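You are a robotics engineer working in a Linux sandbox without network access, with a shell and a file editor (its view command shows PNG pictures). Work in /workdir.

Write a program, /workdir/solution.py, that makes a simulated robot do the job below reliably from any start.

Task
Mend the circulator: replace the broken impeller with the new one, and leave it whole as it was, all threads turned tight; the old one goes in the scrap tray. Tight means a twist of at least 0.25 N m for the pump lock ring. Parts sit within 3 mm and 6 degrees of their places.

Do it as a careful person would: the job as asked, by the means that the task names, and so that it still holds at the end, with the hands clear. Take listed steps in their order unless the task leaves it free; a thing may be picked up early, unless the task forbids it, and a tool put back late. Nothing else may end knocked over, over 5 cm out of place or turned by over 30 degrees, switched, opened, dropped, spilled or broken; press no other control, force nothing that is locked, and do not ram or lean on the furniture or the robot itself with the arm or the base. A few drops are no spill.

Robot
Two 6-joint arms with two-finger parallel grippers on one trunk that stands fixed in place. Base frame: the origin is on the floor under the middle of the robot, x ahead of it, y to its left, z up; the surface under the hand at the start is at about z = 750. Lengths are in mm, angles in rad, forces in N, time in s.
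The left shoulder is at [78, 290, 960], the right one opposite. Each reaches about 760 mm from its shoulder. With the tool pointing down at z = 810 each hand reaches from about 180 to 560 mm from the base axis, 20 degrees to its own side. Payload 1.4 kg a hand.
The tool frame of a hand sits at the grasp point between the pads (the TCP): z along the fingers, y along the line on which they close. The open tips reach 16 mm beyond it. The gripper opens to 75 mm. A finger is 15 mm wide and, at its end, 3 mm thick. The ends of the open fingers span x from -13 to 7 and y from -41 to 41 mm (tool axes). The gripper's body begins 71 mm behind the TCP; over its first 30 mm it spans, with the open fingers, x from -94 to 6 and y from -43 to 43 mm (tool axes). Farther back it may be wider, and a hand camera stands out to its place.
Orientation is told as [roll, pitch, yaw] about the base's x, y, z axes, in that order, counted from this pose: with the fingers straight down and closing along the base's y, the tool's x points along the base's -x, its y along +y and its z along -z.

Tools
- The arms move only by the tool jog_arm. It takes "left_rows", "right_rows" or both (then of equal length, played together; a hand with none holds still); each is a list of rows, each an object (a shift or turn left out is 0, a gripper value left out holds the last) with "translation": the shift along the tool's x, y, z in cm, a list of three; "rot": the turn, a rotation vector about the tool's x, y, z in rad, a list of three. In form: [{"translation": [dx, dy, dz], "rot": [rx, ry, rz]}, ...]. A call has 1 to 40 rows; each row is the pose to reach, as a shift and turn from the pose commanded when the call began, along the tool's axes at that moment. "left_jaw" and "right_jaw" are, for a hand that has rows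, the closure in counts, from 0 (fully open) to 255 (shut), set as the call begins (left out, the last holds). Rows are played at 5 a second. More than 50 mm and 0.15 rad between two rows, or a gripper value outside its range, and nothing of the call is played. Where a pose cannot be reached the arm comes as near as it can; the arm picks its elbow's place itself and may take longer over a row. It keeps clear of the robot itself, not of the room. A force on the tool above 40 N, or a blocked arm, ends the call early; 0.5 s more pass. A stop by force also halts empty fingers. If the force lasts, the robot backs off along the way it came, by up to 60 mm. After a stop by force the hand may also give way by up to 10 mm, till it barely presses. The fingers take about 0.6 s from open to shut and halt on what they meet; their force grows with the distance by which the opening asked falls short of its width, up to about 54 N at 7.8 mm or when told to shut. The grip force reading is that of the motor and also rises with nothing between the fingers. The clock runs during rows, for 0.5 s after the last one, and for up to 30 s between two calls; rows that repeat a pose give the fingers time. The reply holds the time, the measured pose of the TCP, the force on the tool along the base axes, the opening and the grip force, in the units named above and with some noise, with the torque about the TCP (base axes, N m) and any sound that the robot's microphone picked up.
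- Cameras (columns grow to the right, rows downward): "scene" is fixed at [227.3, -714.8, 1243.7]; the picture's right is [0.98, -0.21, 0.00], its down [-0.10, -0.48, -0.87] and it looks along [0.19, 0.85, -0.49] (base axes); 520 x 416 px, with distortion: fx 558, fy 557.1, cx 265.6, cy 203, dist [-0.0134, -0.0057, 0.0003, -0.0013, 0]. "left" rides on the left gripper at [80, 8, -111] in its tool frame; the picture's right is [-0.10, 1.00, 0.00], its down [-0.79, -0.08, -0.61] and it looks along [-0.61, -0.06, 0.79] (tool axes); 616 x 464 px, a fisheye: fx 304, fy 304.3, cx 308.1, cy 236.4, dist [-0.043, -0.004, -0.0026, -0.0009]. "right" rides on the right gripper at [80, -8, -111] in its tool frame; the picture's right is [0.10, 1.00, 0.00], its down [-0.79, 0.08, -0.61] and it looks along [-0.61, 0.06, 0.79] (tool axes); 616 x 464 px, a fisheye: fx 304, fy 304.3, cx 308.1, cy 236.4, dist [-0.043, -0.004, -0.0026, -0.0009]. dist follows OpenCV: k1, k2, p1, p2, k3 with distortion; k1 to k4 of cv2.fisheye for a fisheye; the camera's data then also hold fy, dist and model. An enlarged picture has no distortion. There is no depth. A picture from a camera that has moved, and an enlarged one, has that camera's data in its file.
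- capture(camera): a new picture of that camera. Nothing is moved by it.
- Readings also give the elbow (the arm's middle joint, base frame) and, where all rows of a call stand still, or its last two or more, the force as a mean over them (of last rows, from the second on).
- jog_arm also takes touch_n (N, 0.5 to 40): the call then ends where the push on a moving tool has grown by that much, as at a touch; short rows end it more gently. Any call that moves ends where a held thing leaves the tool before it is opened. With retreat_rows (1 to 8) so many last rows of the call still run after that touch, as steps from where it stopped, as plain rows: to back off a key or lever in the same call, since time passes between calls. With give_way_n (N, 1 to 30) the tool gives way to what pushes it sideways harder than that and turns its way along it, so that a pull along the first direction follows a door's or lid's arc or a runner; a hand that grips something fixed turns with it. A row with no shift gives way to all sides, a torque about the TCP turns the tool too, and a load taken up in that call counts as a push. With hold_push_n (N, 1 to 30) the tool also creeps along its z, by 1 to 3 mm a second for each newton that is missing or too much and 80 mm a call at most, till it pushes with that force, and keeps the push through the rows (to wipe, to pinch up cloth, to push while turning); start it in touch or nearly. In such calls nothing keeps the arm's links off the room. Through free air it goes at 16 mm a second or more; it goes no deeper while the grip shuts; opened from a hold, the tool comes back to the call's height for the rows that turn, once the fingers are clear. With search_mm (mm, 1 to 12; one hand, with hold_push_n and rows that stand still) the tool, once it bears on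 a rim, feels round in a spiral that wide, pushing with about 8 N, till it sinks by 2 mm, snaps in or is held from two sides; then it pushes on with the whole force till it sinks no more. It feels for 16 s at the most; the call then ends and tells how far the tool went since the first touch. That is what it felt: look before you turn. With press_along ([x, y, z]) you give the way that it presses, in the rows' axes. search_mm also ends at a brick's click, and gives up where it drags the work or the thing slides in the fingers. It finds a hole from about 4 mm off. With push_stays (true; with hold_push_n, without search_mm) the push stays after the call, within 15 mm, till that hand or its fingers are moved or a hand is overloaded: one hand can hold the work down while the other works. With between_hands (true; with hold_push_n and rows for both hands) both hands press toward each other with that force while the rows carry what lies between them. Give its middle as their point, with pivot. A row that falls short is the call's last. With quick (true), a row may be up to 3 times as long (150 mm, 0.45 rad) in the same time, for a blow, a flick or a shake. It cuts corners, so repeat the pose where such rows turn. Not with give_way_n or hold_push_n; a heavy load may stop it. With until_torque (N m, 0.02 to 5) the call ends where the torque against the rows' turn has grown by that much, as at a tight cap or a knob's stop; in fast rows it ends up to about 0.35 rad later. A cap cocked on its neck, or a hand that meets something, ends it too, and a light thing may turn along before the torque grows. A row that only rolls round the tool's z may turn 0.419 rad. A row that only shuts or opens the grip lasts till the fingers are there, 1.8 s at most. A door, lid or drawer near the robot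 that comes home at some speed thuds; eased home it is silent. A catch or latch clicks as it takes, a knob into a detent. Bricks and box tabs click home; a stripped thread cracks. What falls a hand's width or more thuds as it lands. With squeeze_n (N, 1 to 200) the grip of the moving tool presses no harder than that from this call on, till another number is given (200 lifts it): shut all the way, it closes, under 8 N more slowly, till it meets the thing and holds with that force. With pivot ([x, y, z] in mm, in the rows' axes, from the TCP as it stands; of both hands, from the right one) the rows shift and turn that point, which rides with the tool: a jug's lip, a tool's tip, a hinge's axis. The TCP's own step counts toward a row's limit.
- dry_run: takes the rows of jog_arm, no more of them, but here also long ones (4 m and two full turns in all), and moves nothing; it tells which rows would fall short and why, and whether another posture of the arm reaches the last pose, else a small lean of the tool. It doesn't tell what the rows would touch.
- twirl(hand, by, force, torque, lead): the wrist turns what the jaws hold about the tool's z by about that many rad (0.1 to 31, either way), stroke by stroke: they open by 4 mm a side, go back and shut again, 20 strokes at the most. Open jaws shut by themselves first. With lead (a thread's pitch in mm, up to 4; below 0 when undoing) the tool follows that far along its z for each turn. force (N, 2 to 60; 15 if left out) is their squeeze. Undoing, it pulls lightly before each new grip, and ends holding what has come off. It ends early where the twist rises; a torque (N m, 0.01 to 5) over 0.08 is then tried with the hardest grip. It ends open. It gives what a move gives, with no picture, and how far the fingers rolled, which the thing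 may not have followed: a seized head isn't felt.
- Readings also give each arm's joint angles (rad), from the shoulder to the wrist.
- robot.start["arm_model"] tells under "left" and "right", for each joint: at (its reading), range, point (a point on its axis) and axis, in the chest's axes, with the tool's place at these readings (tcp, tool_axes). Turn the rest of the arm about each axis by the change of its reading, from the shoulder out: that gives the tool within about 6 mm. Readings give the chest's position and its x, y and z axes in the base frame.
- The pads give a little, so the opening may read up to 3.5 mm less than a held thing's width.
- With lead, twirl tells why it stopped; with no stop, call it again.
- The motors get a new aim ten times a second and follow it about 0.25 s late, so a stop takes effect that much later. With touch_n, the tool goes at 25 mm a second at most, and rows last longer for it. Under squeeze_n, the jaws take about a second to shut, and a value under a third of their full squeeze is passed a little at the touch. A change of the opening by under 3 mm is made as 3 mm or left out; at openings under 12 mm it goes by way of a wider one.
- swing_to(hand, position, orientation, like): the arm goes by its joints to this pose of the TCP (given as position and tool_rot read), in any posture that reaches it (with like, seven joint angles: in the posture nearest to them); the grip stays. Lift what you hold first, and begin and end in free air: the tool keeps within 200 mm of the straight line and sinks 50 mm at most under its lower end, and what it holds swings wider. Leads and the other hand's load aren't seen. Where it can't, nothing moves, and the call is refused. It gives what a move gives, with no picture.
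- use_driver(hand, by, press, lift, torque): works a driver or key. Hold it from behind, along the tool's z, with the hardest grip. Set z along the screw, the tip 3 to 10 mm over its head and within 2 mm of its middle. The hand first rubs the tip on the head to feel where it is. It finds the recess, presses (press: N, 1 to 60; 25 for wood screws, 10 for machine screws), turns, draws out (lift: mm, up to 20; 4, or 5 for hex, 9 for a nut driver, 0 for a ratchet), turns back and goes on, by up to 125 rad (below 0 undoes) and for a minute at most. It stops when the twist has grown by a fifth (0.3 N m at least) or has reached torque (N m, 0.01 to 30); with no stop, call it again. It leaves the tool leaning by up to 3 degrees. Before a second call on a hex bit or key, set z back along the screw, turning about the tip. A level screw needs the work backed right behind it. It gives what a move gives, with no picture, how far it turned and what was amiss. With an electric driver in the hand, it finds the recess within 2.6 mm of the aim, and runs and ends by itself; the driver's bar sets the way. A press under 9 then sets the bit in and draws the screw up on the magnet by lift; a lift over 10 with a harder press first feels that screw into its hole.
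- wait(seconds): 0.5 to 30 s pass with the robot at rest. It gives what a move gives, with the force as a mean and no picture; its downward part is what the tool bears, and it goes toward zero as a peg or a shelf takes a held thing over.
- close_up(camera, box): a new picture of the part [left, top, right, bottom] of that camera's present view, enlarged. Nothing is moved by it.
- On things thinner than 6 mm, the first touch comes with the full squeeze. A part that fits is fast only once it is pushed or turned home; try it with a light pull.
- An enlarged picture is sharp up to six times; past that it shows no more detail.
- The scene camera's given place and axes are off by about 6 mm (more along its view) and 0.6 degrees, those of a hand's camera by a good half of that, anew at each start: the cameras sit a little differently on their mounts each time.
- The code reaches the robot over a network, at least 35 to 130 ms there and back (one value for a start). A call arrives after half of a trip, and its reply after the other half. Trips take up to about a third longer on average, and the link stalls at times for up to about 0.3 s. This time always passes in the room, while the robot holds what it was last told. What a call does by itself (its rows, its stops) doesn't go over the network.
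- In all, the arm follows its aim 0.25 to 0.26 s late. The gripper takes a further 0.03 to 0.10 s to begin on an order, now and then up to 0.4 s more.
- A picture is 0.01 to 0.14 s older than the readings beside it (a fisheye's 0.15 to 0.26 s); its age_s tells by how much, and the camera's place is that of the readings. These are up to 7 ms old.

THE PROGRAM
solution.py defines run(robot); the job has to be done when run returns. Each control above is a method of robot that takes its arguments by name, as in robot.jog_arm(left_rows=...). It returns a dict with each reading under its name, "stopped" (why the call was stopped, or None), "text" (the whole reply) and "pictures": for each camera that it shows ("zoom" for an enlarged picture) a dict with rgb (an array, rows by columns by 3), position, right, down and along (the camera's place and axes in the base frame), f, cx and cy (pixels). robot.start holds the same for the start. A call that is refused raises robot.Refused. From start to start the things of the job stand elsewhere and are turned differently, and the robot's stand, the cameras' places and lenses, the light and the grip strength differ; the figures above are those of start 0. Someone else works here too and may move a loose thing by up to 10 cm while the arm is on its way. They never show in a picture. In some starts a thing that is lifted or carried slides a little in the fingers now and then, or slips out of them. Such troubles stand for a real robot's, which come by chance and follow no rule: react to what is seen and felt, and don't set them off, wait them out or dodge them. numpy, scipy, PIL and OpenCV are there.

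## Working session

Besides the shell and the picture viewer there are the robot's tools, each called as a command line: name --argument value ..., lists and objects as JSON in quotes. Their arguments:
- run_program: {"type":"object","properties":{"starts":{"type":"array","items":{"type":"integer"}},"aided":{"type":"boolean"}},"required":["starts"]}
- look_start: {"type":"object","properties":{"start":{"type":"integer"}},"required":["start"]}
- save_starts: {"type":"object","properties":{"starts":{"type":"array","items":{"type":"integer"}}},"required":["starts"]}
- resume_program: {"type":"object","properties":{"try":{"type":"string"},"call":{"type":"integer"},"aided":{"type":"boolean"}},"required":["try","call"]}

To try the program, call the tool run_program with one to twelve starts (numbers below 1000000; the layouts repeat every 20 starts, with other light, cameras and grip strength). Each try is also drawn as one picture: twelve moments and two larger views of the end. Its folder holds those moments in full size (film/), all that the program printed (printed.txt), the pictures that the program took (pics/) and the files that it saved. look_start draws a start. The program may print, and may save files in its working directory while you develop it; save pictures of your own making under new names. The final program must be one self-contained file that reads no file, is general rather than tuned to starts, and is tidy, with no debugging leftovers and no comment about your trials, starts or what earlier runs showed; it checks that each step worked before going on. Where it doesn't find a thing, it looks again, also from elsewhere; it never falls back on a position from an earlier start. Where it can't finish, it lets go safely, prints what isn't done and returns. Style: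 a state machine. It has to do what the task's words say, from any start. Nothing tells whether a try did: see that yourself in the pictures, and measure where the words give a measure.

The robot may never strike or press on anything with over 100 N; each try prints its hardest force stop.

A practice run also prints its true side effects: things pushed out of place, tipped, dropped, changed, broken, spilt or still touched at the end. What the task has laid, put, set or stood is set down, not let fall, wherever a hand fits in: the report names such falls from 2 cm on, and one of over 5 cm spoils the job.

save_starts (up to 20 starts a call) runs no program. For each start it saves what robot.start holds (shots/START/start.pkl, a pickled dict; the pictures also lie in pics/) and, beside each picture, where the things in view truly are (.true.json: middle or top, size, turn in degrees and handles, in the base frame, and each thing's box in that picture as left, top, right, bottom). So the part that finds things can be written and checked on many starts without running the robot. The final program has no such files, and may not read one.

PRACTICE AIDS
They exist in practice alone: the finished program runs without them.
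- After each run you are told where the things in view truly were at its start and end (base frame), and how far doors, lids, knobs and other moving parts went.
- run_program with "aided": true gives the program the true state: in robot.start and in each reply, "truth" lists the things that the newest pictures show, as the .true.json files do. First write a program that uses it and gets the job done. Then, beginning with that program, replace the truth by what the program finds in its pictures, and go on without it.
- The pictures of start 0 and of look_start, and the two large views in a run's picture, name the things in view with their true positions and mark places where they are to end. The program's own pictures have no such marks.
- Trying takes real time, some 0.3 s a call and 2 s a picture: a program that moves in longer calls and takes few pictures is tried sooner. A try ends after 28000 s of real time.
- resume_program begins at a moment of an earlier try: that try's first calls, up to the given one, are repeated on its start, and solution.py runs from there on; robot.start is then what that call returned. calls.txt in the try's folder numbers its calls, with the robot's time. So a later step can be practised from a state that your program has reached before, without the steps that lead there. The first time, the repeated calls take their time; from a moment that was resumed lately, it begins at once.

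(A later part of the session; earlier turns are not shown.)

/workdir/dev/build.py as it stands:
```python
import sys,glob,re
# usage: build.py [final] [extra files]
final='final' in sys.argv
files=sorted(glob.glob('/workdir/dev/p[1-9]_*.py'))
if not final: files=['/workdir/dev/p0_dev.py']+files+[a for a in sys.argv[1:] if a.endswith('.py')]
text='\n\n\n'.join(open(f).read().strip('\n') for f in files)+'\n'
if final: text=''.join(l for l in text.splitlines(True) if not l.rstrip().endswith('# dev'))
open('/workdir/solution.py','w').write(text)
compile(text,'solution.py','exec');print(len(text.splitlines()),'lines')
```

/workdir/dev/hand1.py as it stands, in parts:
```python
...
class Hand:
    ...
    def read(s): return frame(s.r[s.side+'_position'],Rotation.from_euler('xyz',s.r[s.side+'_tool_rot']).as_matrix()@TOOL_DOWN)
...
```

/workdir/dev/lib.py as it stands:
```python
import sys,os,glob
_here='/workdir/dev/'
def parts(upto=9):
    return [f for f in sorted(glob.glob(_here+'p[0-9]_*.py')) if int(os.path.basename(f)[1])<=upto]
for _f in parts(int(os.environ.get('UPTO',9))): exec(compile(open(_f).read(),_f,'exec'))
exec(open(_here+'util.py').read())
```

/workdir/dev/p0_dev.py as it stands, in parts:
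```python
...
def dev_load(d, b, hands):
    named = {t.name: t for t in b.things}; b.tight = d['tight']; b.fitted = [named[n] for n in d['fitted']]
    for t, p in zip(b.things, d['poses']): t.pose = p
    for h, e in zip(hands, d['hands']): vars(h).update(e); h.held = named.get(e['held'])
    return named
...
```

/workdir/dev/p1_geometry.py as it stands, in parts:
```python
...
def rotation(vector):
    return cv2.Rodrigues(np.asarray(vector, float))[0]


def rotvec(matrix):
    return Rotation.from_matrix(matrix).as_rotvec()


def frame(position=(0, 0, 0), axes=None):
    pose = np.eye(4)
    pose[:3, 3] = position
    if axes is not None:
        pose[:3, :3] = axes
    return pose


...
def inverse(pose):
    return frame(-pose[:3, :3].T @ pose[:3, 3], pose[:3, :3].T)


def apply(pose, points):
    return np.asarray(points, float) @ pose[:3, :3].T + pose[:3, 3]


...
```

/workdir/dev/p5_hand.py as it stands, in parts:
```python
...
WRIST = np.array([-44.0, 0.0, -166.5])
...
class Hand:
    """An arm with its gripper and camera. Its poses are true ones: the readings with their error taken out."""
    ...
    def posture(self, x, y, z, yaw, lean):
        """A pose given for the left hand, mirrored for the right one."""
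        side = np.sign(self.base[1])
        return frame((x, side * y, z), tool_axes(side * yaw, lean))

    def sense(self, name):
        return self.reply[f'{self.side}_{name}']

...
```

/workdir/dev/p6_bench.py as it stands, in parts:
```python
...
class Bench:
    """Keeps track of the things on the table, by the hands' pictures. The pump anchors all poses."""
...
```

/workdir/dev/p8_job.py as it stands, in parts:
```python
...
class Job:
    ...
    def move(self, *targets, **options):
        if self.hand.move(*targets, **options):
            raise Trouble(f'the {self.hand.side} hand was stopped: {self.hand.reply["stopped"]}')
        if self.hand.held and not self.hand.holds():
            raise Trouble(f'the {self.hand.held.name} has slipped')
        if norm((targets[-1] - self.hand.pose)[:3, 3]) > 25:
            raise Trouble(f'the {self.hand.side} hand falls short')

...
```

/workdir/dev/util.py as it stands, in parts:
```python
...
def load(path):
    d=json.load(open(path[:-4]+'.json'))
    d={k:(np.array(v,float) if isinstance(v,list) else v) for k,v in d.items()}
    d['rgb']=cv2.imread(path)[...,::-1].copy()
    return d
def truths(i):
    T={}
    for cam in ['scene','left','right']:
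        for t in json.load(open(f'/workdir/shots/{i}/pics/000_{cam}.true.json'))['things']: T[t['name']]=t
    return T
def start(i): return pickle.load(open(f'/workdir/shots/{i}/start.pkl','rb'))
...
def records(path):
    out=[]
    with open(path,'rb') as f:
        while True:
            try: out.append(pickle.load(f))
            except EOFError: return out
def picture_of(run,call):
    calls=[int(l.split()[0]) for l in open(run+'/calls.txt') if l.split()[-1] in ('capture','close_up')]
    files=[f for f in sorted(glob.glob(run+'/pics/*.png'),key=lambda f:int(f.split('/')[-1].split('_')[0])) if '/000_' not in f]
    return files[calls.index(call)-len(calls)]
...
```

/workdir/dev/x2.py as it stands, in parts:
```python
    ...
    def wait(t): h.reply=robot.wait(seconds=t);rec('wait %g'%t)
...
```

View /workdir/runs/018_start5/film.png

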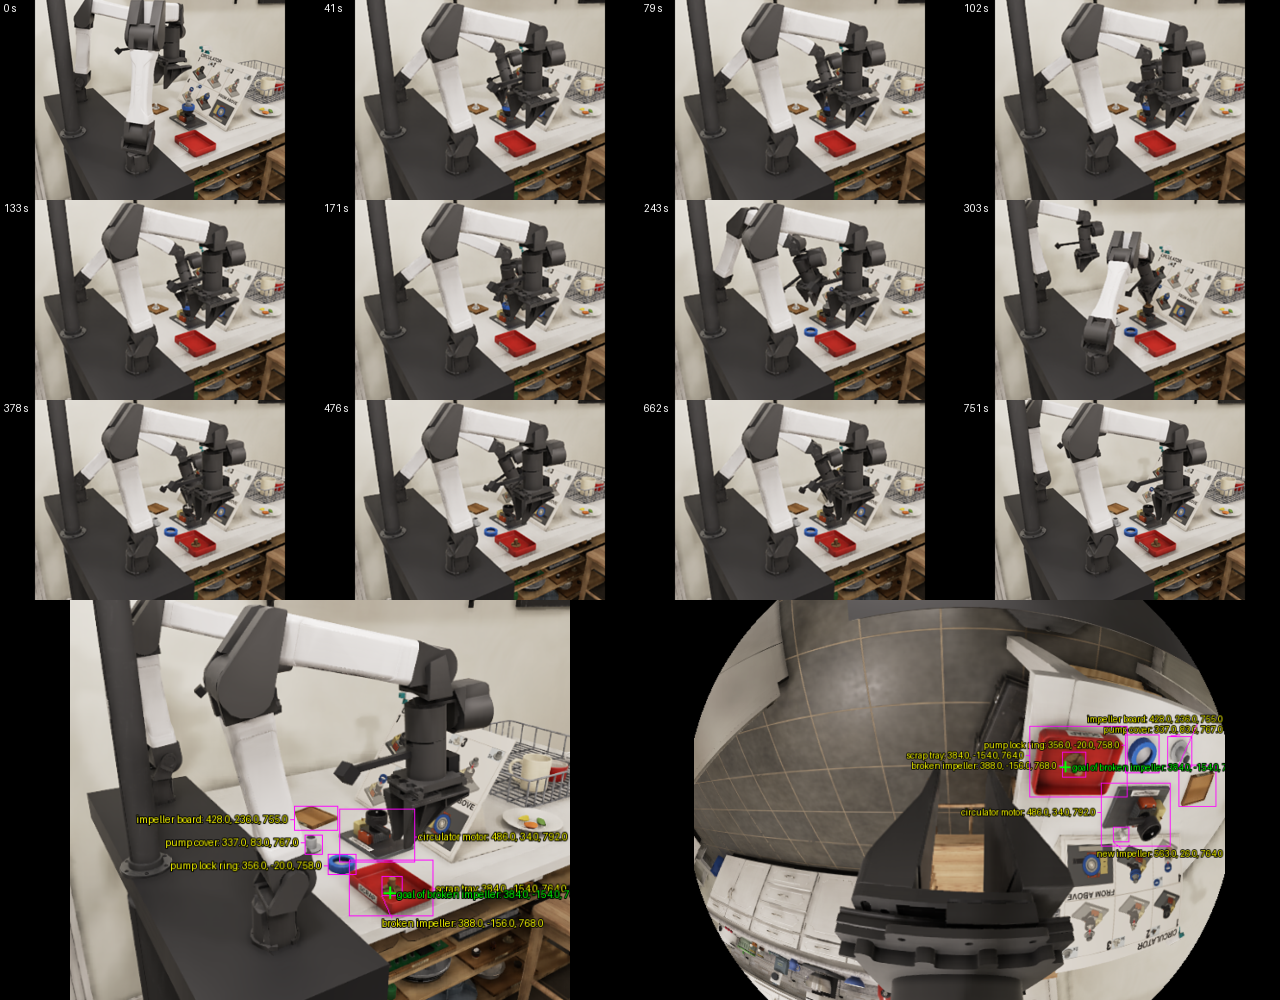

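```bash
cd /workdir; sed -n 279,395p runs/018_start5/log.txt | cut -c1-330
```

```text
== TAKE new impeller call 184 t318
      #185 t322 r 12  at [ 250.9 -330.5  981. ] miss [ 0.9 -0.5  1. ] [-0.  -0.1  0.2] F [-0.1, 0.1, 0.4] T [-0.04, -0.01, 0.02] gap 26.1 lee 0.28
   plan left 0.5 0.0
      #186 t323 l 3 {'squeeze_n': 200, 'left_jaw': 167} at [249.8 327.8 980.4] miss [0.3 0.  0.4] [ 0.  -0.1 -0. ] F [-0.1, 0.7, 1.0] T [0.0, 0.01, 0.03] gap 25.7 lee 0.24
      #187 t326 l 10  at [383.9 252.6 884.9] miss [0.1 1.  0.9] [-0.1 -0.   0.1] F [0.7, -0.3, 0.0] T [0.03, 0.05, 0.0] gap 25.7 lee 0.86
   fit 53 (053) new impeller 0.2 22
   fit 54 (053) new impeller 0.91 98
   look new impeller from pump [-73.54 210.98   8.44] tilt [-0.07  1.11] in tool [ 38.94  -1.97 123.3 ] error [-34.59  11.65   5.05] [ 0.45 -4.39  5.23]
      truth [('motor', [486.0, 34.0, 792.0], -87.0, 0), ('new', [428.0, 236.0, 772.0], -77.0, 0), ('cover', [337.0, 83.0, 767.0], -82.0, 0), ('ring', [356.0, -20.0, 758.0], 79.0, 0), ('tray', [384.0, -154.0, 764.0], -89.0, 0), ('broken', [388.0, -156.0, 768.0], -104.0, 0)]
      #189 t328 l 3  at [404.3 254.9 883.8] miss [-0.9 -1.  -0.2] [ 0.  -0.1 -0.2] F [-0.1, -0.6, 0.7] T [-0.01, 0.01, 0.01] gap 25.7 lee 0.81
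   fit 55 (055) new impeller 0.85 93
   look new impeller from pump [-72.81 208.2    8.48] tilt [-0.13  1.24] in tool [ 53.9    0.04 113.38] error [-34.59  11.65   5.05] [ 0.45 -4.39  5.23]
      truth [('motor', [486.0, 34.0, 792.0], -87.0, 0), ('new', [428.0, 236.0, 772.0], -77.0, 0), ('cover', [337.0, 83.0, 767.0], -82.0, 0), ('ring', [356.0, -20.0, 758.0], 79.0, 0), ('tray', [384.0, -154.0, 764.0], -89.0, 0), ('broken', [388.0, -156.0, 768.0], -104.0, 0)]
      #191 t329 l 3  at [405.6 254.  882.7] miss [-0.3  0.8 -1.3] [ 0.3  0.2 -0.2] F [-0.7, -0.7, -0.6] T [-0.04, 0.01, 0.02] gap 25.7 lee 0.80
      #192 t331 l 5  at [408.3 252.7 827.4] miss [ 2.3 -0.5  1.6] [-0.1 -0.1  0.1] F [0.2, 0.6, 0.0] T [0.0, 0.04, 0.0] gap 25.7 lee 0.86
      #193 t332 l 2  at [406.  253.  822.5] miss [ 0.  -0.2  0.8] [-0.1 -0.3  0.1] F [-0.4, 0.3, -0.6] T [0.02, 0.04, 0.01] gap 25.7 lee 0.87
   fit 56 (056) new impeller 0.83 90
   look new impeller from pump [-74.32 208.44   9.39] tilt [0.46 1.24] in tool [27.02  1.23 57.22] error [-34.59  11.65   5.05] [ 0.45 -4.39  5.23]
      truth [('motor', [486.0, 34.0, 792.0], -87.0, 0), ('new', [428.0, 236.0, 772.0], -77.0, 0), ('cover', [337.0, 83.0, 767.0], -82.0, 0), ('ring', [356.0, -20.0, 758.0], 79.0, 0), ('tray', [384.0, -154.0, 764.0], -89.0, 0), ('broken', [388.0, -156.0, 768.0], -104.0, 0)]
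      #195 t333 l 2  at [403.8 253.1 807.5] miss [-1.  -0.3 -1.2] [0.  0.3 0.2] F [0.3, 0.2, 0.2] T [0.0, 0.04, 0.01] gap 25.7 lee 0.87
      #196 t334 l 2  at [406.  253.6 806.2] miss [1.2 0.2 1.5] [ 0.1 -0.2 -0.1] F [0.1, 0.5, 0.0] T [0.02, -0.02, 0.02] gap 25.7 lee 0.87
   fit 57 (057) new impeller 0.73 80
   look new impeller from pump [-74.74 208.92   9.8 ] tilt [1.02 1.16] in tool [18.73  0.58 42.61] error [-34.59  11.65   5.05] [ 0.45 -4.39  5.23]
      truth [('motor', [486.0, 34.0, 792.0], -87.0, 0), ('new', [428.0, 236.0, 772.0], -77.0, 0), ('cover', [337.0, 83.0, 767.0], -82.0, 0), ('ring', [356.0, -20.0, 758.0], 79.0, 0), ('tray', [384.0, -154.0, 764.0], -89.0, 0), ('broken', [388.0, -156.0, 768.0], -104.0, 0)]
      #198 t336 l 2  at [402.1 253.3 796.3] miss [-2.5 -0.6 -0.9] [-0.   0.3  0. ] F [-0.5, -0.4, 0.3] T [0.03, -0.02, -0.01] gap 25.7 lee 0.88
      #199 t337 l 2  at [405.8 253.6 793.1] miss [ 1.2 -0.3  0.4] [-0.1 -0.5  0.1] F [-0.8, -0.6, 0.3] T [0.01, 0.01, 0.01] gap 25.7 lee 0.88
      #200 t338 l 2  at [403.7 254.  788.4] miss [-0.9  0.1 -1.3] [ 0.1  0.2 -0. ] F [-0.3, 0.0, 0.3] T [-0.01, 0.04, 0.02] gap 25.7 lee 0.88
      #201 t339 l 3 {'squeeze_n': 35, 'left_jaw': 255} at [404.9 254.1 788.7] miss [1.2 0.1 0.3] [-0.   0.1  0. ] F [0.1, 0.8, -0.5] T [0.01, -0.03, -0.02] gap 12.9 lee 0.88
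      #202 t342 l 9  at [402.8 254.4 881.5] miss [-2.1  0.3 -2.5] [0.1 0.5 0.1] F [-0.3, -0.5, 0.0] T [0.0, -0.01, 0.02] gap 12.9 lee 0.79
== CHOOSE new impeller call 202 t342
== FIT new impeller call 202 t342
      #203 t345 l 11  at [478.7  46.7 888.3] miss [-0.1  2.4  4.3] [-0.2 -0.4 -0.4] F [-0.8, 0.7, 0.2] T [-0.01, -0.01, 0.0] gap 12.9 lee 0.35
   fit 58 (058) pump 0.14 68
   fit 59 (058) pump 0.89 414
   pump placed [466.48  56.08 750.  ] [ -0.     0.   -81.38]
   fit 60 (060) new impeller 0.54 45
   fit 61 (060) new impeller 0.51 42
   look new impeller from pump [ 17.3   -9.34 107.66] tilt [-0.18  0.12] in tool [ 9.07  0.   28.43] error [-34.59  11.65   3.88] [ 0.49 -4.16  5.23]
      truth [('motor', [486.0, 34.0, 792.0], -87.0, 0), ('new', [501.0, 23.0, 872.0], -78.0, 2), ('cover', [337.0, 83.0, 767.0], -82.0, 0), ('ring', [356.0, -20.0, 758.0], 79.0, 0), ('tray', [384.0, -154.0, 764.0], -89.0, 0), ('broken', [388.0, -156.0, 768.0], -104.0, 0)]
      #206 t348 l 3  at [461.2  55.4 878.7] miss [ 0.4 -0.7 -5.3] [0.  0.8 0.2] F [0.4, -0.1, 0.2] T [0.0, 0.0, 0.0] gap 12.9 lee 0.42
   fit 62 (062) pump 0.91 412
   fit 63 (063) new impeller 0.44 37
   fit 64 (063) new impeller 0.68 56
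   look new impeller from pump [ -4.06  -2.15 102.97] tilt [-1.46  1.7 ] in tool [10.5  -0.3  23.33] error [-35.26  10.63   3.58] [ 0.44 -4.25  5.21]
      truth [('motor', [486.0, 34.0, 792.0], -87.0, 0), ('new', [485.0, 32.0, 863.0], -77.0, 1), ('cover', [337.0, 83.0, 767.0], -82.0, 0), ('ring', [356.0, -20.0, 758.0], 79.0, 0), ('tray', [384.0, -154.0, 764.0], -89.0, 0), ('broken', [388.0, -156.0, 768.0], -104.0, 0)]
      #209 t350 l 2  at [465.1  53.9 887.8] miss [-0.  -1.7  6.2] [ 0. -1. -0.] F [0.5, -0.6, 0.0] T [0.0, -0.02, 0.01] gap 12.9 lee 0.37
      #210 t351 l 2  at [464.8  55.3 877.1] miss [-0.3 -0.3 -0.5] [-0.   0.2  0.2] F [-0.7, 0.8, -0.8] T [-0.01, 0.03, 0.01] gap 12.9 lee 0.37
   fit 65 (065) pump 0.91 413
   fit 66 (066) new impeller 0.68 56
   look new impeller from pump [ -1.34  -1.44 101.71] tilt [ 0.19 -0.18] in tool [10.46 -0.24 23.26] error [-35.89   9.6    3.68] [ 0.44 -4.25  4.9 ]
      truth [('motor', [486.0, 34.0, 792.0], -87.0, 0), ('new', [488.0, 32.0, 862.0], -77.0, 2), ('cover', [337.0, 83.0, 767.0], -82.0, 0), ('ring', [356.0, -20.0, 758.0], 79.0, 0), ('tray', [384.0, -154.0, 764.0], -89.0, 0), ('broken', [388.0, -156.0, 768.0], -104.0, 0)]
      #213 t353 l 2  at [465.2  54.7 873.1] miss [ 0.1 -0.9  0.6] [ 0.  -0.1 -0.2] F [-0.3, 1.1, 0.6] T [-0.02, 0.01, 0.01] gap 12.9 lee 0.38
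      #214 t354 l 2  at [465.4  55.9 868.4] miss [ 0.3  0.3 -0.1] [ 0.1 -0.1 -0.1] F [-0.4, 0.8, 0.6] T [0.02, -0.02, -0.03] gap 12.9 lee 0.38
   fit 67 (067) pump 0.91 413
   fit 68 (068) new impeller 0.63 52
   look new impeller from pump [ 0.2   1.41 92.89] tilt [-1.89 -3.81] in tool [10.16  1.   23.5 ] error [-36.12   9.49   3.63] [ 0.42 -4.28  4.9 ]
      truth [('motor', [486.0, 34.0, 792.0], -87.0, 0), ('new', [489.0, 34.0, 853.0], -77.0, 2), ('cover', [337.0, 83.0, 767.0], -82.0, 0), ('ring', [356.0, -20.0, 758.0], 79.0, 0), ('tray', [384.0, -154.0, 764.0], -89.0, 0), ('broken', [388.0, -156.0, 768.0], -104.0, 0)]
      #217 t356 l 2  at [465.5  56.2 862.7] miss [-0.1 -0.1 -2.8] [-0.1  0.   0.2] F [3.7, -2.0, 0.2] T [-0.01, 0.05, 0.0] gap 12.9 lee 0.39
      #218 t357 l 2  at [465.2  57.3 861.9] miss [-0.4  1.1 -2.5] [-0.1  0.2  0.2] F [-0.1, -0.4, -0.5] T [0.01, -0.04, -0.02] gap 12.9 lee 0.40
      #219 t358 l 2  at [466.3  56.3 866.3] miss [0.7 0.  2.9] [-0.   0.1 -0.2] F [-0.2, 1.2, -0.9] T [0.02, -0.01, 0.04] gap 12.9 lee 0.39
      #220 t359 l 2  at [465.1  55.9 862.5] miss [-0.5 -0.4  0.1] [-0.   0.1 -0.2] F [-0.9, 0.6, 0.9] T [0.02, 0.02, 0.03] gap 12.9 lee 0.39
   fit 69 (069) pump 0.9 410
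   fit 70 (070) new impeller 0.7 57
   look new impeller from pump [-0.99  2.17 87.59] tilt [1.26 0.52] in tool [ 9.75  1.24 23.33] error [-36.61  11.11   4.  ] [ 0.55 -4.29  5.05]
      truth [('motor', [486.0, 34.0, 792.0], -87.0, 0), ('new', [488.0, 35.0, 847.0], -78.0, 3), ('cover', [337.0, 83.0, 767.0], -82.0, 0), ('ring', [356.0, -20.0, 758.0], 79.0, 0), ('tray', [384.0, -154.0, 764.0], -89.0, 0), ('broken', [388.0, -156.0, 768.0], -104.0, 0)]
      #223 t361 l 2  at [464.7  57.2 862.7] miss [-0.5  1.2  1.1] [-0.2  0.3 -0.2] F [-0.4, -0.2, 1.1] T [0.0, 0.01, 0.01] gap 12.9 lee 0.40
      #224 t362 l 13 {'touch_n': 4} at [464.4  56.9 862.8] miss [-0.3 -0.4 33.2] [ 0.  -0.1 -0. ] F [-0.1, 0.8, 0.1] T [0.01, 0.04, 0.0] gap 12.9 lee 0.41 stopped in row 3 (left hand): the force on the tool changed by as much as was asked; the commanded pose now lies on the row's line, as far along as the tool got
   fit 71 (071) pump 0.9 412
   fit 72 (072) new impeller 0.69 58
   look new impeller from pump [-0.76  0.48 87.24] tilt [0.78 3.19] in tool [10.39 -0.02 23.2 ] error [-35.75  11.64   3.83] [ 0.52 -4.25  5.19]
      truth [('motor', [486.0, 34.0, 792.0], -87.0, 0), ('new', [489.0, 35.0, 847.0], -78.0, 2), ('cover', [337.0, 83.0, 767.0], -82.0, 0), ('ring', [356.0, -20.0, 758.0], 79.0, 0), ('tray', [384.0, -154.0, 764.0], -89.0, 0), ('broken', [388.0, -156.0, 768.0], -104.0, 0)]
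      #227 t378 l 2 {'hold_push_n': 12, 'search_mm': 3} at [465.5  57.5 848.1] miss [  0.4   0.1 -14.5] [ 0.2  3.6 -1.8] F [0.6, 0.0, -0.1] T [-0.03, -0.07, -0.02] gap 12.9 lee 0.36 the left tool went since the first touch: [-1.0, -0.5, -14.9] stopped in row 2 (left hand): it sank and bears again, or is held from two sides; the 
   fit 73 (073) pump 0.92 420
   fit 74 (074) new impeller 0.7 32
   fit 75 (074) new impeller 0.7 32
   look new impeller from pump [-2.63  0.02 72.59] tilt [4.46 2.89] in tool [10.16 -0.18 23.41] error [-36.6   11.07   3.8 ] [ 0.56 -4.26  4.86]
      truth [('motor', [486.0, 34.0, 792.0], -87.0, 0), ('new', [487.0, 34.0, 832.0], -80.0, 6), ('cover', [337.0, 83.0, 767.0], -82.0, 0), ('ring', [356.0, -20.0, 758.0], 79.0, 0), ('tray', [384.0, -154.0, 764.0], -89.0, 0), ('broken', [388.0, -156.0, 768.0], -104.0, 0)]
   TROUBLE the new impeller does not go home
== RECOVER new impeller call 229 t378
      #230 t380 l 5  at [465.3  56.4 879.4] miss [ 0.7 -0.5 -4.6] [ 0.2  0.2 -0. ] F [0.5, -0.1, -0.9] T [0.0, -0.02, 0.01] gap 12.9 lee 0.31
== CHOOSE new impeller call 230 t380
== FIT new impeller call 230 t380
      #231 t382 l 3  at [466.3  57.2 884.1] miss [1.  1.7 0.1] [-0.2 -0.3  0. ] F [-1.6, 0.4, -0.6] T [-0.01, -0.02, 0.01] gap 12.9 lee 0.36
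   fit 76 (076) pump 0.89 425
   fit 77 (077) new impeller 0.62 52
   look new impeller from pump [  1.75   2.12 109.37] tilt [1.05 0.09] in tool [10.51 -0.2  22.47] error [-35.01  11.72   3.89] [ 0.49 -4.18  5.17]
      truth [('motor', [486.0, 34.0, 792.0], -87.0, 0), ('new', [492.0, 36.0, 869.0], -76.0, 2), ('cover', [337.0, 83.0, 767.0], -82.0, 0), ('ring', [356.0, -20.0, 758.0], 79.0, 0), ('tray', [384.0, -154.0, 764.0], -89.0, 0), ('broken', [388.0, -156.0, 768.0], -104.0, 0)]
      #234 t384 l 2  at [464.2  56.6 881.3] miss [-1.2  0.9 -0. ] [0.1 0.4 0. ] F [0.1, -1.3, -0.1] T [-0.02, 0.02, 0.0] gap 12.9 lee 0.38
      #235 t385 l 2  at [466.2  55.3 881.4] miss [ 0.8 -0.4  4. ] [ 0.2 -0.3  0.1] F [0.5, 0.0, 1.3] T [0.02, 0.01, 0.0] gap 12.9 lee 0.38
   fit 78 (078) pump 0.91 420
   fit 79 (079) new impeller 0.67 56
   look new impeller from pump [  0.48  -1.32 105.97] tilt [-0.33 -0.09] in tool [11.07 -0.21 22.87] error [-35.17  10.93   3.87] [ 0.44 -4.21  5.16]
      truth [('motor', [486.0, 34.0, 792.0], -87.0, 0), ('new', [490.0, 32.0, 866.0], -77.0, 1), ('cover', [337.0, 83.0, 767.0], -82.0, 0), ('ring', [356.0, -20.0, 758.0], 79.0, 0), ('tray', [384.0, -154.0, 764.0], -89.0, 0), ('broken', [388.0, -156.0, 768.0], -104.0, 0)]
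      #238 t387 l 2  at [466.   55.3 873.8] miss [ 0.6 -0.4  1.4] [ 0.  -0.4  0.1] F [-0.2, -0.1, -0.6] T [0.0, -0.01, -0.01] gap 12.9 lee 0.39
      #239 t388 l 2  at [464.4  55.6 868.1] miss [-0.9 -0.2 -0.3] [-0.1  0.2 -0.2] F [0.3, 0.1, -1.0] T [-0.02, 0.02, 0.02] gap 12.9 lee 0.40
   fit 80 (080) pump 0.91 414
   fit 81 (081) new impeller 0.68 56
   look new impeller from pump [-2.57 -0.96 92.86] tilt [-0.78 -1.06] in tool [11.18  0.39 22.63] error [-36.34   9.69   3.77] [ 0.42 -4.29  4.99]
      truth [('motor', [486.0, 34.0, 792.0], -87.0, 0), ('new', [487.0, 32.0, 852.0], -77.0, 1), ('cover', [337.0, 83.0, 767.0], -82.0, 0), ('ring', [356.0, -20.0, 758.0], 79.0, 0), ('tray', [384.0, -154.0, 764.0], -89.0, 0), ('broken', [388.0, -156.0, 768.0], -104.0, 0)]
      #242 t390 l 2  at [464.6  54.5 865.4] miss [-1.5 -1.2  0.4] [-0.  -0.1  0.2] F [-2.3, 0.7, -1.1] T [0.02, 0.03, 0.02] gap 12.9 lee 0.40
      #243 t391 l 2  at [466.6  55.9 863.5] miss [ 0.5  0.2 -0.6] [ 0.  -0.  -0.1] F [-1.0, 0.5, -0.2] T [0.01, -0.03, 0.03] gap 12.9 lee 0.40
      #244 t392 l 2  at [466.8  55.8 863.4] miss [0.7 0.1 0.3] [ 0.  -0.  -0.1] F [0.0, 0.2, 0.2] T [0.0, 0.02, 0.0] gap 12.9 lee 0.40
      #245 t393 l 2  at [467.   55.3 863.4] miss [ 0.9 -0.3  1.4] [-0.  -0.2 -0.1] F [0.6, -0.1, 0.2] T [-0.01, 0.03, -0.02] gap 12.9 lee 0.40
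      #246 t394 l 2  at [467.1  55.1 863.3] miss [ 1.  -0.6  2.3] [-0.1 -0.3  0.2] F [-0.1, -0.2, 2.1] T [-0.01, 0.01, -0.01] gap 12.9 lee 0.40
      #247 t395 l 13 {'touch_n': 4} at [468.2  54.9 863.3] miss [ 1.1 -0.2 34.3] [-0.3 -0.4 -0. ] F [-0.5, 0.1, 1.3] T [0.02, 0.01, -0.02] gap 12.9 lee 0.40 stopped in row 4 (left hand): the force on the tool changed by as much as was asked; the commanded pose now lies on the row's line, as far along as the tool got
   fit 82 (082) pump 0.91 416
   fit 83 (083) new impeller 0.69 58
   look new impeller from pump [ 2.99 -0.57 88.11] tilt [-0.38  1.34] in tool [10.52 -0.14 23.21] error [-36.21  10.32   4.03] [ 0.49 -4.28  5.03]
      truth [('motor', [486.0, 34.0, 792.0], -87.0, 0), ('new', [492.0, 33.0, 848.0], -77.0, 1), ('cover', [337.0, 83.0, 767.0], -82.0, 0), ('ring', [356.0, -20.0, 758.0], 79.0, 0), ('tray', [384.0, -154.0, 764.0], -89.0, 0), ('broken', [388.0, -156.0, 768.0], -104.0, 0)]
      #250 t400 l 2 {'hold_push_n': 12, 'search_mm': 3} at [488.   48.3 860.9] miss [19.7 -7.5 -2.6] [-0.6 -2.2 -0.3] F [0.7, -1.2, -0.6] T [0.01, -0.01, -0.01] gap 12.9 lee 0.36 the left tool went since the first touch: [10.3, -3.6, -3.1] stopped in row 2 (left hand): it sank and bears again, or is held from two sides; the comm
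   fit 84 (084) pump 0.91 380
   fit 85 (085) new impeller 0.64 53
   look new impeller from pump [24.03 -6.4  84.84] tilt [-2.95 -1.53] in tool [10.44  1.   23.46] error [-35.48  10.73   3.66] [ 0.59 -4.12  5.1 ]
      truth [('motor', [486.0, 34.0, 792.0], -87.0, 0), ('new', [511.0, 25.0, 845.0], -77.0, 1), ('cover', [337.0, 83.0, 767.0], -82.0, 0), ('ring', [356.0, -20.0, 758.0], 79.0, 0), ('tray', [384.0, -154.0, 764.0], -89.0, 0), ('broken', [388.0, -156.0, 768.0], -104.0, 0)]
   TROUBLE the new impeller does not go home
== RECOVER new impeller call 252 t400
      #253 t402 l 4  at [486.9  49.5 876.2] miss [-1.3  0.5 -7.8] [0.1 0.5 0. ] F [-0.6, -1.3, 0.3] T [0.0, -0.02, 0.01] gap 12.9 lee 0.34
```

```bash
cd /workdir; head -20 runs/018_start5/calls.txt; cat runs/018_start5/pics/001*.json | head -50; ls runs/018_start5/pics | head; python3 - <<'E'
import pickle
s=pickle.load(open('/workdir/shots/5/start.pkl','rb'))
print(s.keys()); print(s['text'])
E
```

```text
1 2.6 s jog_arm
2 4.2 s jog_arm
3 4.3 s capture
4 17.3 s jog_arm
5 19.9 s jog_arm
6 19.9 s capture
7 30.1 s jog_arm
8 30.2 s close_up
9 32.2 s jog_arm
10 32.3 s close_up
11 36.0 s jog_arm
12 37.4 s jog_arm
13 38.4 s jog_arm
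14 38.5 s close_up
15 40.1 s jog_arm
16 41.1 s jog_arm
17 41.2 s close_up
18 42.7 s jog_arm
19 43.7 s jog_arm
20 44.7 s jog_arm
000_left.json
000_left.png
000_right.json
000_right.png
000_scene.json
000_scene.png
003_right.json
003_right.png
007_left.json
007_left.png
dict_keys(['stopped', 'text', 't', 'left_position', 'left_tool_rot', 'left_wrist_force', 'left_torque', 'left_finger_gap', 'left_gripper_force', 'left_joint angles', 'left_elbow', 'right_position', 'right_tool_rot', 'right_wrist_force', 'right_torque', 'right_finger_gap', 'right_gripper_force', 'right_joint angles', 'right_elbow', 'chest position', 'chest axes', 'pictures', 'arm_model'])
t: 0.0
left_position: [296.3, 152.2, 983.1]
left_tool_rot: [0.005, 0.009, 0.0]
left_wrist_force: [-0.1, -0.5, 0.3]
left_torque: [0.0, -0.01, -0.01]
left_finger_gap: 74.9
left_gripper_force: 0.0
left_joint angles: [0.485, 0.18, 0.0, 1.62, 1.353, 1.571, 0.485]
left_elbow: [119.2, 269.1, 1220.2]
right_position: [258.3, -87.1, 1025.8]
right_tool_rot: [0.004, 0.003, 0.005]
right_wrist_force: [0.1, 0.6, -0.5]
right_torque: [0.01, 0.01, 0.02]
right_finger_gap: 74.9
right_gripper_force: 0.1
right_joint angles: [0.719, 0.209, 0.0, 1.412, 1.52, 1.566, 0.714]
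right_elbow: [115.8, -251.2, 1217.9]
chest position: [-0.0, 0.0, 960.0]
chest axes: [[1.0, 0.0, 0.0], [0.0, 1.0, 0.0], [0.0, 0.0, 1.0]]cat: 'runs/018_start5/pics/001*.json': No such file or directory
```

```bash
cd /workdir; cat > /tmp/t20.py <<'E'
exec(open('/workdir/dev/lib.py').read())
for run in sorted(glob.glob('/workdir/runs/018_*')):
    out={'left':[], 'right':[]};seen=set()
    for rec in records(run+'/looks.pkl'):
        if rec['calls'] in seen: continue
        seen.add(rec['calls'])
        b=Bench();h=Hand.__new__(Hand);dev_load(rec,b,[h])
        d=json.load(open(picture_of(run,rec['calls'])[:-4]+'.json'))
        if d.get('model')!='fisheye':
            p=apply(inverse(h.reading),d['position'])-h.given_mount[:3,3]; out[h.side].append(np.r_[p,0,0,0]); continue
    for s,v in out.items():
        v=np.array(v)
        if len(v): print(run[-7:],s,len(v),v.mean(0)[:3],v.std(0)[:3])
E
python3 /tmp/t20.py; cat runs/018_start5/pics/003_right.json; ls runs/018_start5/pics | sed -n 10,16p; cat runs/018_start5/pics/009*.json
```

```text
_start0 left 80 [0.26 0.01 0.12] [0.3  0.22 0.35]
_start0 right 79 [ 0.67 -0.33 -0.07] [0.27 0.47 0.21]
start15 left 79 [ 0.33  0.11 -0.16] [0.3  0.24 0.23]
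start15 right 8 [ 0.35 -0.04  0.13] [0.16 0.16 0.08]
_start4 left 73 [ 0.2  -0.21 -0.28] [0.36 0.44 0.23]
_start4 right 7 [ 0.04 -0.03  0.06] [0.19 0.17 0.09]
_start5 left 194 [ 0.32 -0.09 -0.3 ] [0.25 0.26 0.25]
_start5 right 6 [ 0.12  0.05 -0.18] [0.17 0.24 0.18]
{"position": [184.8, -147.8, 1074.4], "right": [-0.0885, 0.9954, -0.0359], "down": [0.5328, 0.0776, 0.8426], "along": [0.8416, 0.0554, -0.5373], "f": 304.0, "cx": 308.1, "cy": 236.4, "fy": 304.3, "dist": [-0.043, -0.004, -0.0026, -0.0009], "model": "fisheye", "age_s": 0.217}007_left.png
010_zoom.json
010_zoom.png
012_zoom.json
012_zoom.png
017_zoom.json
017_zoom.pngcat: 'runs/018_start5/pics/009*.json': No such file or directory
```

```bash
cd /workdir; cat > /tmp/x_probe.py <<'E'
def run(robot):
    h=Hand(robot,'left')
    r=robot.capture(camera='left'); print(r.keys()); print(r['text'])
    r=robot.close_up(camera='left',box=[200,100,400,300]); print(r.keys()); print(r['text'])
    for i in range(4):
        r=robot.wait(seconds=.5); print(r['left_position'],r['left_tool_rot'])
    print(r['text'])
    h.move(h.posture(380,100,900,0,.3))
    print('jog',h.reply['left_position'],h.reply['left_tool_rot']);print(h.reply['text'],h.reply['pictures'].keys())
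    for i in range(4):
        r=robot.wait(seconds=.5); print(r['left_position'],r['left_tool_rot'])
    for k in range(8):
        h.move(frame((1.0*(-1)**(k//2),0,0))@h.pose)
        print('jog',h.reply['left_position'],h.reply['left_tool_rot'])
        for i in range(2):
            r=robot.wait(seconds=.5); print('   ',r['left_position'],r['left_tool_rot'])
E
python3 dev/build.py /tmp/x_probe.py
```

```text
1341 lines
```

run_program --starts '[5]' --aided true

```text
start 5: the program ran to its end; ended at 36 s after 35 calls; force stops 0; side effects: none; picture: runs/019_start5/film.png
truly, at the start (base frame, mm): circulator motor middle [486.0, 34.0, 792.0], turned -87.0 degrees; new impeller middle [428.0, 236.0, 772.0], turned -77.0 degrees; pump cover middle [486.0, 34.0, 841.0], turned -87.0 degrees; pump lock ring middle [486.0, 34.0, 828.0], turned -87.0 degrees; scrap top [384.0, -154.0, 754.0], turned -89.0 degrees; impeller board middle [428.0, 236.0, 755.0], turned -77.0 degrees; scrap tray middle [384.0, -154.0, 764.0], turned -89.0 degrees; circulator leaflet middle [679.0, 73.0, 883.0], turned -93.0 degrees
truly, at the end (base frame, mm): circulator motor middle [486.0, 34.0, 792.0], turned -87.0 degrees; new impeller middle [428.0, 236.0, 772.0], turned -77.0 degrees; pump cover middle [486.0, 34.0, 841.0], turned -87.0 degrees; pump lock ring middle [486.0, 34.0, 828.0], turned -87.0 degrees; scrap top [384.0, -154.0, 754.0], turned -89.0 degrees; impeller board middle [428.0, 236.0, 755.0], turned -77.0 degrees; scrap tray middle [384.0, -154.0, 764.0], turned -89.0 degrees; circulator leaflet middle [679.0, 73.0, 883.0], turned -93.0 degrees
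wrist_force: [0.8, 0.1, 0.6]
right_mean force: [0.02, -0.06, 0.11]
right_torque: [0.02, -0.01, -0.02]
right_finger_gap: 74.9
right_gripper_force: 0.1
right_joint angles: [0.719, 0.209, 0.0, 1.412, 1.52, 1.566, 0.714]
right_elbow: [115.8, -251.2, 1217.9]
chest position: [-0.0, 0.0, 960.0]
chest axes: [[1.0, 0.0, 0.0], [0.0, 1.0, 0.0], [0.0, 0.0, 1.0]]
jog [379.2, 99.4, 902.2] [-0.004, -0.3, -0.002]
t: 6.6
left_position: [379.2, 99.4, 902.2]
left_tool_rot: [-0.004, -0.3, -0.002]
left_wrist_force: [0.5, -0.3, 0.7]
left_torque: [-0.02, 0.01, 0.02]
left_finger_gap: 74.9
left_gripper_force: 0.0
left_joint angles: [0.569, 0.339, 0.0, 1.728, 0.819, 1.726, 0.546]
left_elbow: [151.0, 241.9, 1209.1]
right_position: [258.2, -87.0, 1025.8]
right_tool_rot: [0.004, 0.003, 0.005]
right_wrist_force: [0.0, -0.7, 0.5]
right_torque: [-0.01, 0.02, -0.01]
right_finger_gap: 74.9
right_gripper_force: 0.0
right_joint angles: [0.719, 0.209, 0.0, 1.412, 1.52, 1.566, 0.714]
right_elbow: [115.8, -251.2, 1217.9]
left joints allow a turn about the tool's z of: [2.793, -1.396]
chest position: [-0.0, 0.0, 960.0]
chest axes: [[1.0, 0.0, 0.0], [0.0, 1.0, 0.0], [0.0, 0.0, 1.0]] dict_keys([])
[379.1, 99.4, 902.2] [-0.004, -0.3, -0.002]
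[379.1, 99.4, 902.2] [-0.004, -0.3, -0.002]
[379.1, 99.4, 902.1] [-0.004, -0.3, -0.002]
[379.0, 99.4, 902.1] [-0.004, -0.3, -0.003]
jog [379.4, 99.8, 902.0] [-0.004, -0.3, -0.002]
    [379.4, 99.8, 902.0] [-0.004, -0.3, -0.002]
    [379.4, 99.8, 902.0] [-0.004, -0.3, -0.002]
jog [380.5, 99.5, 901.4] [-0.004, -0.3, 0.0]
    [380.6, 99.5, 901.4] [-0.004, -0.3, 0.0]
    [380.6, 99.5, 901.4] [-0.004, -0.3, 0.0]
jog [380.3, 99.2, 901.4] [-0.004, -0.3, -0.002]
    [380.3, 99.2, 901.4] [-0.004, -0.3, -0.002]
    [380.3, 99.2, 901.4] [-0.004, -0.3, -0.002]
jog [380.2, 99.1, 901.3] [-0.004, -0.3, -0.002]
    [380.2, 99.1, 901.3] [-0.004, -0.3, -0.002]
    [380.2, 99.1, 901.3] [-0.004, -0.3, -0.002]
jog [380.2, 99.1, 901.3] [-0.004, -0.3, -0.002]
    [380.1, 99.1, 901.3] [-0.004, -0.3, -0.002]
    [380.1, 99.1, 901.3] [-0.004, -0.3, -0.002]
jog [380.6, 99.5, 901.0] [-0.004, -0.3, -0.002]
    [380.6, 99.5, 901.0] [-0.004, -0.3, -0.002]
    [380.6, 99.4, 901.0] [-0.004, -0.3, -0.002]
jog [380.4, 99.2, 901.0] [-0.004, -0.3, -0.002]
    [380.4, 99.2, 901.0] [-0.004, -0.3, -0.002]
    [380.3, 99.2, 901.0] [-0.004, -0.3, -0.002]
jog [379.6, 99.4, 900.0] [-0.002, -0.298, -0.003]
    [379.6, 99.4, 900.0] [-0.002, -0.298, -0.003]
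    [379.5, 99.4, 900.0] [-0.002, -0.298, -0.003]
```

```bash
cd /workdir; head -32 runs/019_start5/printed.txt | cut -c1-400
```

```text
dict_keys(['stopped', 'text', 'taken', 'truth', 'pictures'])
taken
dict_keys(['stopped', 'text', '2.70 times; it has an f, cx and cy of its own', 'truth', 'pictures'])
2.70 times; it has an f, cx and cy of its own
[296.4, 152.3, 983.1] [0.005, 0.009, 0.0]
[296.4, 152.3, 983.1] [0.005, 0.009, 0.0]
[296.3, 152.3, 983.1] [0.005, 0.009, 0.0]
[296.3, 152.3, 983.1] [0.005, 0.009, 0.0]
t: 4.6
left_position: [296.3, 152.3, 983.1]
left_tool_rot: [0.005, 0.009, 0.0]
left_wrist_force: [0.6, 0.0, 0.3]
left_mean force: [0.15, 0.14, -0.05]
left_torque: [-0.02, -0.03, 0.02]
left_finger_gap: 74.9
left_gripper_force: 0.0
left_joint angles: [0.485, 0.18, 0.0, 1.62, 1.353, 1.571, 0.485]
left_elbow: [119.2, 269.1, 1220.2]
right_position: [258.2, -87.0, 1025.8]
right_tool_rot: [0.004, 0.003, 0.005]
right_wrist_force: [0.8, 0.1, 0.6]
right_mean force: [0.02, -0.06, 0.11]
right_torque: [0.02, -0.01, -0.02]
right_finger_gap: 74.9
right_gripper_force: 0.1
right_joint angles: [0.719, 0.209, 0.0, 1.412, 1.52, 1.566, 0.714]
right_elbow: [115.8, -251.2, 1217.9]
chest position: [-0.0, 0.0, 960.0]
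chest axes: [[1.0, 0.0, 0.0], [0.0, 1.0, 0.0], [0.0, 0.0, 1.0]]
jog [379.2, 99.4, 902.2] [-0.004, -0.3, -0.002]
t: 6.6
left_position: [379.2, 99.4, 902.2]
```

```bash
cd /workdir; cat > /tmp/t20.py <<'E'
exec(open('/workdir/dev/lib.py').read())
run='/workdir/runs/018_start0';seen=set()
for rec in records(run+'/looks.pkl'):
    if rec['calls'] in seen: continue
    seen.add(rec['calls'])
    b=Bench();h=Hand.__new__(Hand);dev_load(rec,b,[h])
    d=json.load(open(picture_of(run,rec['calls'])[:-4]+'.json'))
    axes=np.stack([d['right'],d['down'],d['along']],1)
    m=inverse(h.given_mount)@inverse(h.reading)@frame(d['position'],Rotation.from_matrix(axes).as_matrix())
    p=apply(inverse(h.reading),d['position'])-h.given_mount[:3,3]
    if len(seen)<50: print(rec['calls'],h.side,np.array(h.sense('position')),np.array(h.sense('tool_rot')),p,np.degrees(rotvec(m[:3,:3])),d.get('age_s'))
E
python3 /tmp/t20.py
```

```text
3 right [ 301.2 -140.  1000.3] [ 0.   -0.35 -0.  ] [ 0.67  0.06 -0.02] [-0.02  0.06 -0.08] 0.232
6 left [299.3 139.9 999.4] [-0.   -0.35 -0.  ] [ 0.24 -0.29 -0.05] [0.04 0.04 0.04] 0.213
9 right [449.2 -21.1 905.9] [ 0.02 -0.28  0.  ] [ 0.41  0.07 -0.21] [-0.04 -0.02 -0.09] 0.221
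13 right [444.8 -13.8 874.7] [ 0.   -0.28 -0.7 ] [0.84 0.17 0.08] [ 0.01 -0.01 -0.13] 0.239
16 right [444.3 -16.5 854.7] [-0.   -0.29 -0.7 ] [ 0.66  0.38 -0.19] [-0.09  0.04 -0.04] 0.235
26 right [443.6 -15.8 858.2] [-0.   -0.28 -0.71] [ 0.8   0.23 -0.17] [ 0.03  0.06 -0.06] 0.222
36 right [442.  -16.7 855.5] [-0.   -0.29 -0.7 ] [ 0.86  0.22 -0.25] [-0.02  0.09 -0.04] 0.249
46 right [443.4 -16.7 857.5] [ 0.01 -0.29 -0.7 ] [ 0.71  0.46 -0.24] [-0.04 -0.03 -0.04] 0.229
56 right [442.2 -13.8 860.1] [ 0.01 -0.29 -0.7 ] [ 0.31  0.41 -0.4 ] [-0.01 -0.01 -0.04] 0.229
66 right [440.8 -16.6 854.7] [ 0.   -0.29 -0.7 ] [0.91 0.28 0.2 ] [-0.01  0.06 -0.14] 0.236
76 right [441.6 -16.1 858. ] [ 0.   -0.28 -0.7 ] [ 0.78 -0.17 -0.01] [ 0.    0.06 -0.02] 0.219
86 right [443.8 -14.5 859.7] [ 0.01 -0.29 -0.7 ] [ 0.9  -0.1   0.17] [-0.05  0.04 -0.07] 0.245
96 right [442.6 -15.1 862.6] [ 0.   -0.29 -0.7 ] [ 0.73 -0.02 -0.06] [-0.03  0.03 -0.04] 0.248
106 right [443.4 -15.  859.7] [ 0.   -0.29 -0.7 ] [0.32 0.34 0.05] [ 0.04  0.04 -0.04] 0.231
121 right [322.6  46.8 903.6] [ 0.01 -0.3   0.99] [ 0.54 -0.39  0.14] [-0.01 -0.02 -0.12] 0.225
124 right [443.2 -16.1 913.4] [ 0.02 -0.3  -0.  ] [ 0.37 -0.17  0.21] [ 0.01 -0.1  -0.14] 0.234
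128 right [445.2 -18.2 888. ] [ 0.01 -0.28 -0.01] [ 0.57 -0.    0.07] [-0.04  0.01 -0.06] 0.221
131 right [444.7 -18.  871.9] [ 0.02 -0.28 -0.01] [ 0.69 -0.01 -0.  ] [-0.04 -0.03 -0.08] 0.24
145 right [319.7 -90.9 889.2] [-0.01 -0.28 -0.81] [0.77 0.15 0.  ] [-0.03  0.08 -0.02] 0.249
148 right [445.5 -16.7 898.3] [ 0.02 -0.3  -0.01] [ 0.51 -0.15 -0.31] [-0.05  0.06 -0.16] 0.242
152 right [445.8 -18.4 879.9] [ 0.02 -0.28 -0.01] [ 0.52 -0.03  0.04] [-0.04  0.02 -0.07] 0.228
155 right [445.  -19.  861.1] [ 0.02 -0.28 -0.01] [ 0.87  0.19 -0.27] [ 0.07 -0.03 -0.14] 0.247
166 right [ 431.7 -185.5  884.8] [ 0.01 -0.28 -0.01] [ 0.45  0.22 -0.2 ] [ 0.02 -0.04 -0.07] 0.248
172 right [ 434.4 -186.6  880.5] [ 0.01 -0.28 -0.01] [ 0.54 -0.14  0.16] [-0.05  0.01 -0.06] 0.245
176 left [431.2 209.3 885.1] [-0.05 -0.29  0.03] [-0.84  0.73  0.16] [-0.04  0.05 -0.11] 0.199
180 left [429.8 208.3 824.1] [-0.02 -0.31  0.02] [0.23 0.01 0.09] [ 0.02 -0.04  0.  ] 0.197
181 left [429.8 208.3 824.1] [-0.02 -0.31  0.02] [0.23 0.01 0.09] [ 0.02 -0.04  0.  ] 0.22
184 left [413.  179.7 885.6] [-0.02 -0.3   0.02] [ 0.2   0.13 -0.2 ] [ 0.03  0.04 -0.05] 0.223
188 left [413.4 180.4 821.2] [-0.02 -0.3   0.03] [-0.31  0.28  0.05] [-0.03  0.04 -0.11] 0.199
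191 left [415.5 180.3 804.8] [-0.03 -0.3   0.02] [0.27 0.36 0.02] [-0.02  0.   -0.01] 0.214
198 left [442.4 -22.8 887.7] [-0.05 -0.31 -0.07] [0.18 0.01 0.04] [0.01 0.03 0.04] 0.207
199 left [442.4 -22.8 887.7] [-0.05 -0.31 -0.07] [0.18 0.01 0.04] [0.01 0.03 0.04] 0.199
202 left [443.3 -22.2 886.1] [-0.04 -0.3  -0.07] [ 0.18 -0.16  0.25] [-0.    0.   -0.02] 0.212
203 left [443.3 -22.2 886.1] [-0.04 -0.3  -0.07] [ 0.18 -0.16  0.25] [ 0.    0.01 -0.02] 0.191
206 left [444.9 -22.7 875.6] [-0.04 -0.3  -0.06] [ 0.59 -0.1  -0.09] [-0.01  0.04  0.03] 0.208
207 left [444.9 -22.7 875.6] [-0.04 -0.3  -0.06] [ 0.6  -0.   -0.09] [-0.01  0.04  0.04] 0.2
211 left [444.  -22.2 873.2] [-0.04 -0.3  -0.06] [ 0.16 -0.04 -0.27] [0.05 0.02 0.01] 0.197
212 left [444.  -22.2 873.2] [-0.04 -0.3  -0.06] [ 0.16 -0.04 -0.27] [0.05 0.02 0.01] 0.219
215 left [448.4 -24.2 867.2] [-0.02 -0.26 -0.07] [ 0.34 -0.51  0.25] [-0.04  0.05  0.02] 0.198
216 left [448.4 -24.2 867.2] [-0.02 -0.26 -0.07] [ 0.34 -0.51  0.25] [-0.04  0.05  0.01] 0.207
218 left [448.5 -24.3 869.9] [-0.02 -0.26 -0.07] [1.15 0.11 1.71] [0.09 0.06 0.03] 0.214
219 left [448.5 -24.3 869.9] [-0.02 -0.26 -0.07] [1.41 0.   1.96] [0.12 0.1  0.08] 0.217
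221 left [447.1 -22.4 849.8] [-0.01 -0.22 -0.08] [0.17 0.2  0.53] [-0.03 -0.04  0.02] 0.222
222 left [447.1 -22.4 849.8] [-0.01 -0.22 -0.08] [0.2  0.21 0.63] [-0.03 -0.04  0.02] 0.192
225 left [445.6 -19.3 880.5] [-0.03 -0.28 -0.06] [ 0.1  -0.21 -0.27] [ 0.04  0.04 -0.04] 0.197
226 left [445.6 -19.3 880.5] [-0.03 -0.28 -0.06] [ 0.13 -0.32 -0.48] [ 0.03  0.02 -0.06] 0.203
229 left [445.9 -23.2 887.2] [-0.03 -0.29 -0.07] [ 0.25  0.03 -0.07] [0.02 0.02 0.  ] 0.197
230 left [445.9 -23.2 887.2] [-0.03 -0.29 -0.07] [ 0.25  0.03 -0.07] [0.02 0.02 0.01] 0.199
233 left [445.4 -23.3 874. ] [-0.03 -0.28 -0.07] [ 0.15  0.05 -0.13] [-0.    0.01 -0.06] 0.217
```

```bash
cd /workdir; cat > /tmp/t21.py <<'E'
exec(open('/workdir/dev/lib.py').read())
import re
A=[];B=[]
for run in sorted(glob.glob('/workdir/runs/01[5678]_*')):
    n=int(run.split('start')[-1]);T=truths(n%20)['circulator motor']
    true=frame((*T['centre'][:2],750),rotation([0,0,np.radians(T['yaw'])]))
    if not os.path.exists(run+'/states.pkl'): continue
    recs=records(run+'/states.pkl')
    if len(recs)<2: continue
    b=Bench();hs=[Hand.__new__(Hand),Hand.__new__(Hand)];dev_load(recs[1],b,hs)
    if b.pump.pose is None: continue
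    G=true@inverse(b.pump.pose);s=''
    looks=records(run+'/looks.pkl');W=[]
    for h in hs:
        rec=[r for r in looks if r['thing']=='pump' and r['hands'][0]['side']==h.side and r['calls']<=recs[1]['calls']][-1]
        h.reply=rec['hands'][0]['reply']
        tp=G@h.pose;rd=h.reading
        s+=' %s tcp %s wrist %s rot %s'%(h.side[0],(tp-rd)[:3,3].round(0),(apply(tp,WRIST)-apply(rd,WRIST)).round(0),np.degrees(rotvec(tp[:3,:3]@rd[:3,:3].T)).round(1))
        A.append(tp[:3,:3]-rd[:3,:3]);B.append(-(tp-rd)[:3,3])
    print(run[-11:],s)
A=np.vstack(A);B=np.concatenate(B);p=np.linalg.lstsq(A,B,rcond=None)[0];print(p,(A@p-B).reshape(-1,3).std(0),(A@p-B).reshape(-1,3).mean(0),(A@WRIST-B).reshape(-1,3).std(0),B.reshape(-1,3).std(0))
E
python3 /tmp/t21.py
```

```text
/018_start0  l tcp [-4.  1.  0.] wrist [-6. -6. -0.] rot [ 2.4 -0.4  0.4] r tcp [-5.  1.  2.] wrist [-7.  4.  2.] rot [-0.9 -0.9  1.3]
018_start15  l tcp [-1. 12. -4.] wrist [ 4.  1. -4.] rot [3.7 1.6 0.7] r tcp [-5. -6. -2.] wrist [-1. -2. -1.] rot [-1.4  1.4  2.3]
/018_start4  l tcp [-5.  0.  1.] wrist [-11.  -4.   1.] rot [ 1.5 -1.9 -0.1] r tcp [-0. -4.  0.] wrist [-6.  6. -1.] rot [-3.8 -1.9  3.6]
/018_start5  l tcp [-5. -6.  7.] wrist [-18.  -6.   5.] rot [-0.  -4.4 -0.4] r tcp [-2. -4. -1.] wrist [-1. -2. -1.] rot [ 0.1  0.5 -5.8]
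[ 25.03  -2.76 -57.13] [2.52 4.42 1.88] [-3.95 -0.99 -0.16] [6.21 4.06 2.58] [1.74 5.53 3.08]
```

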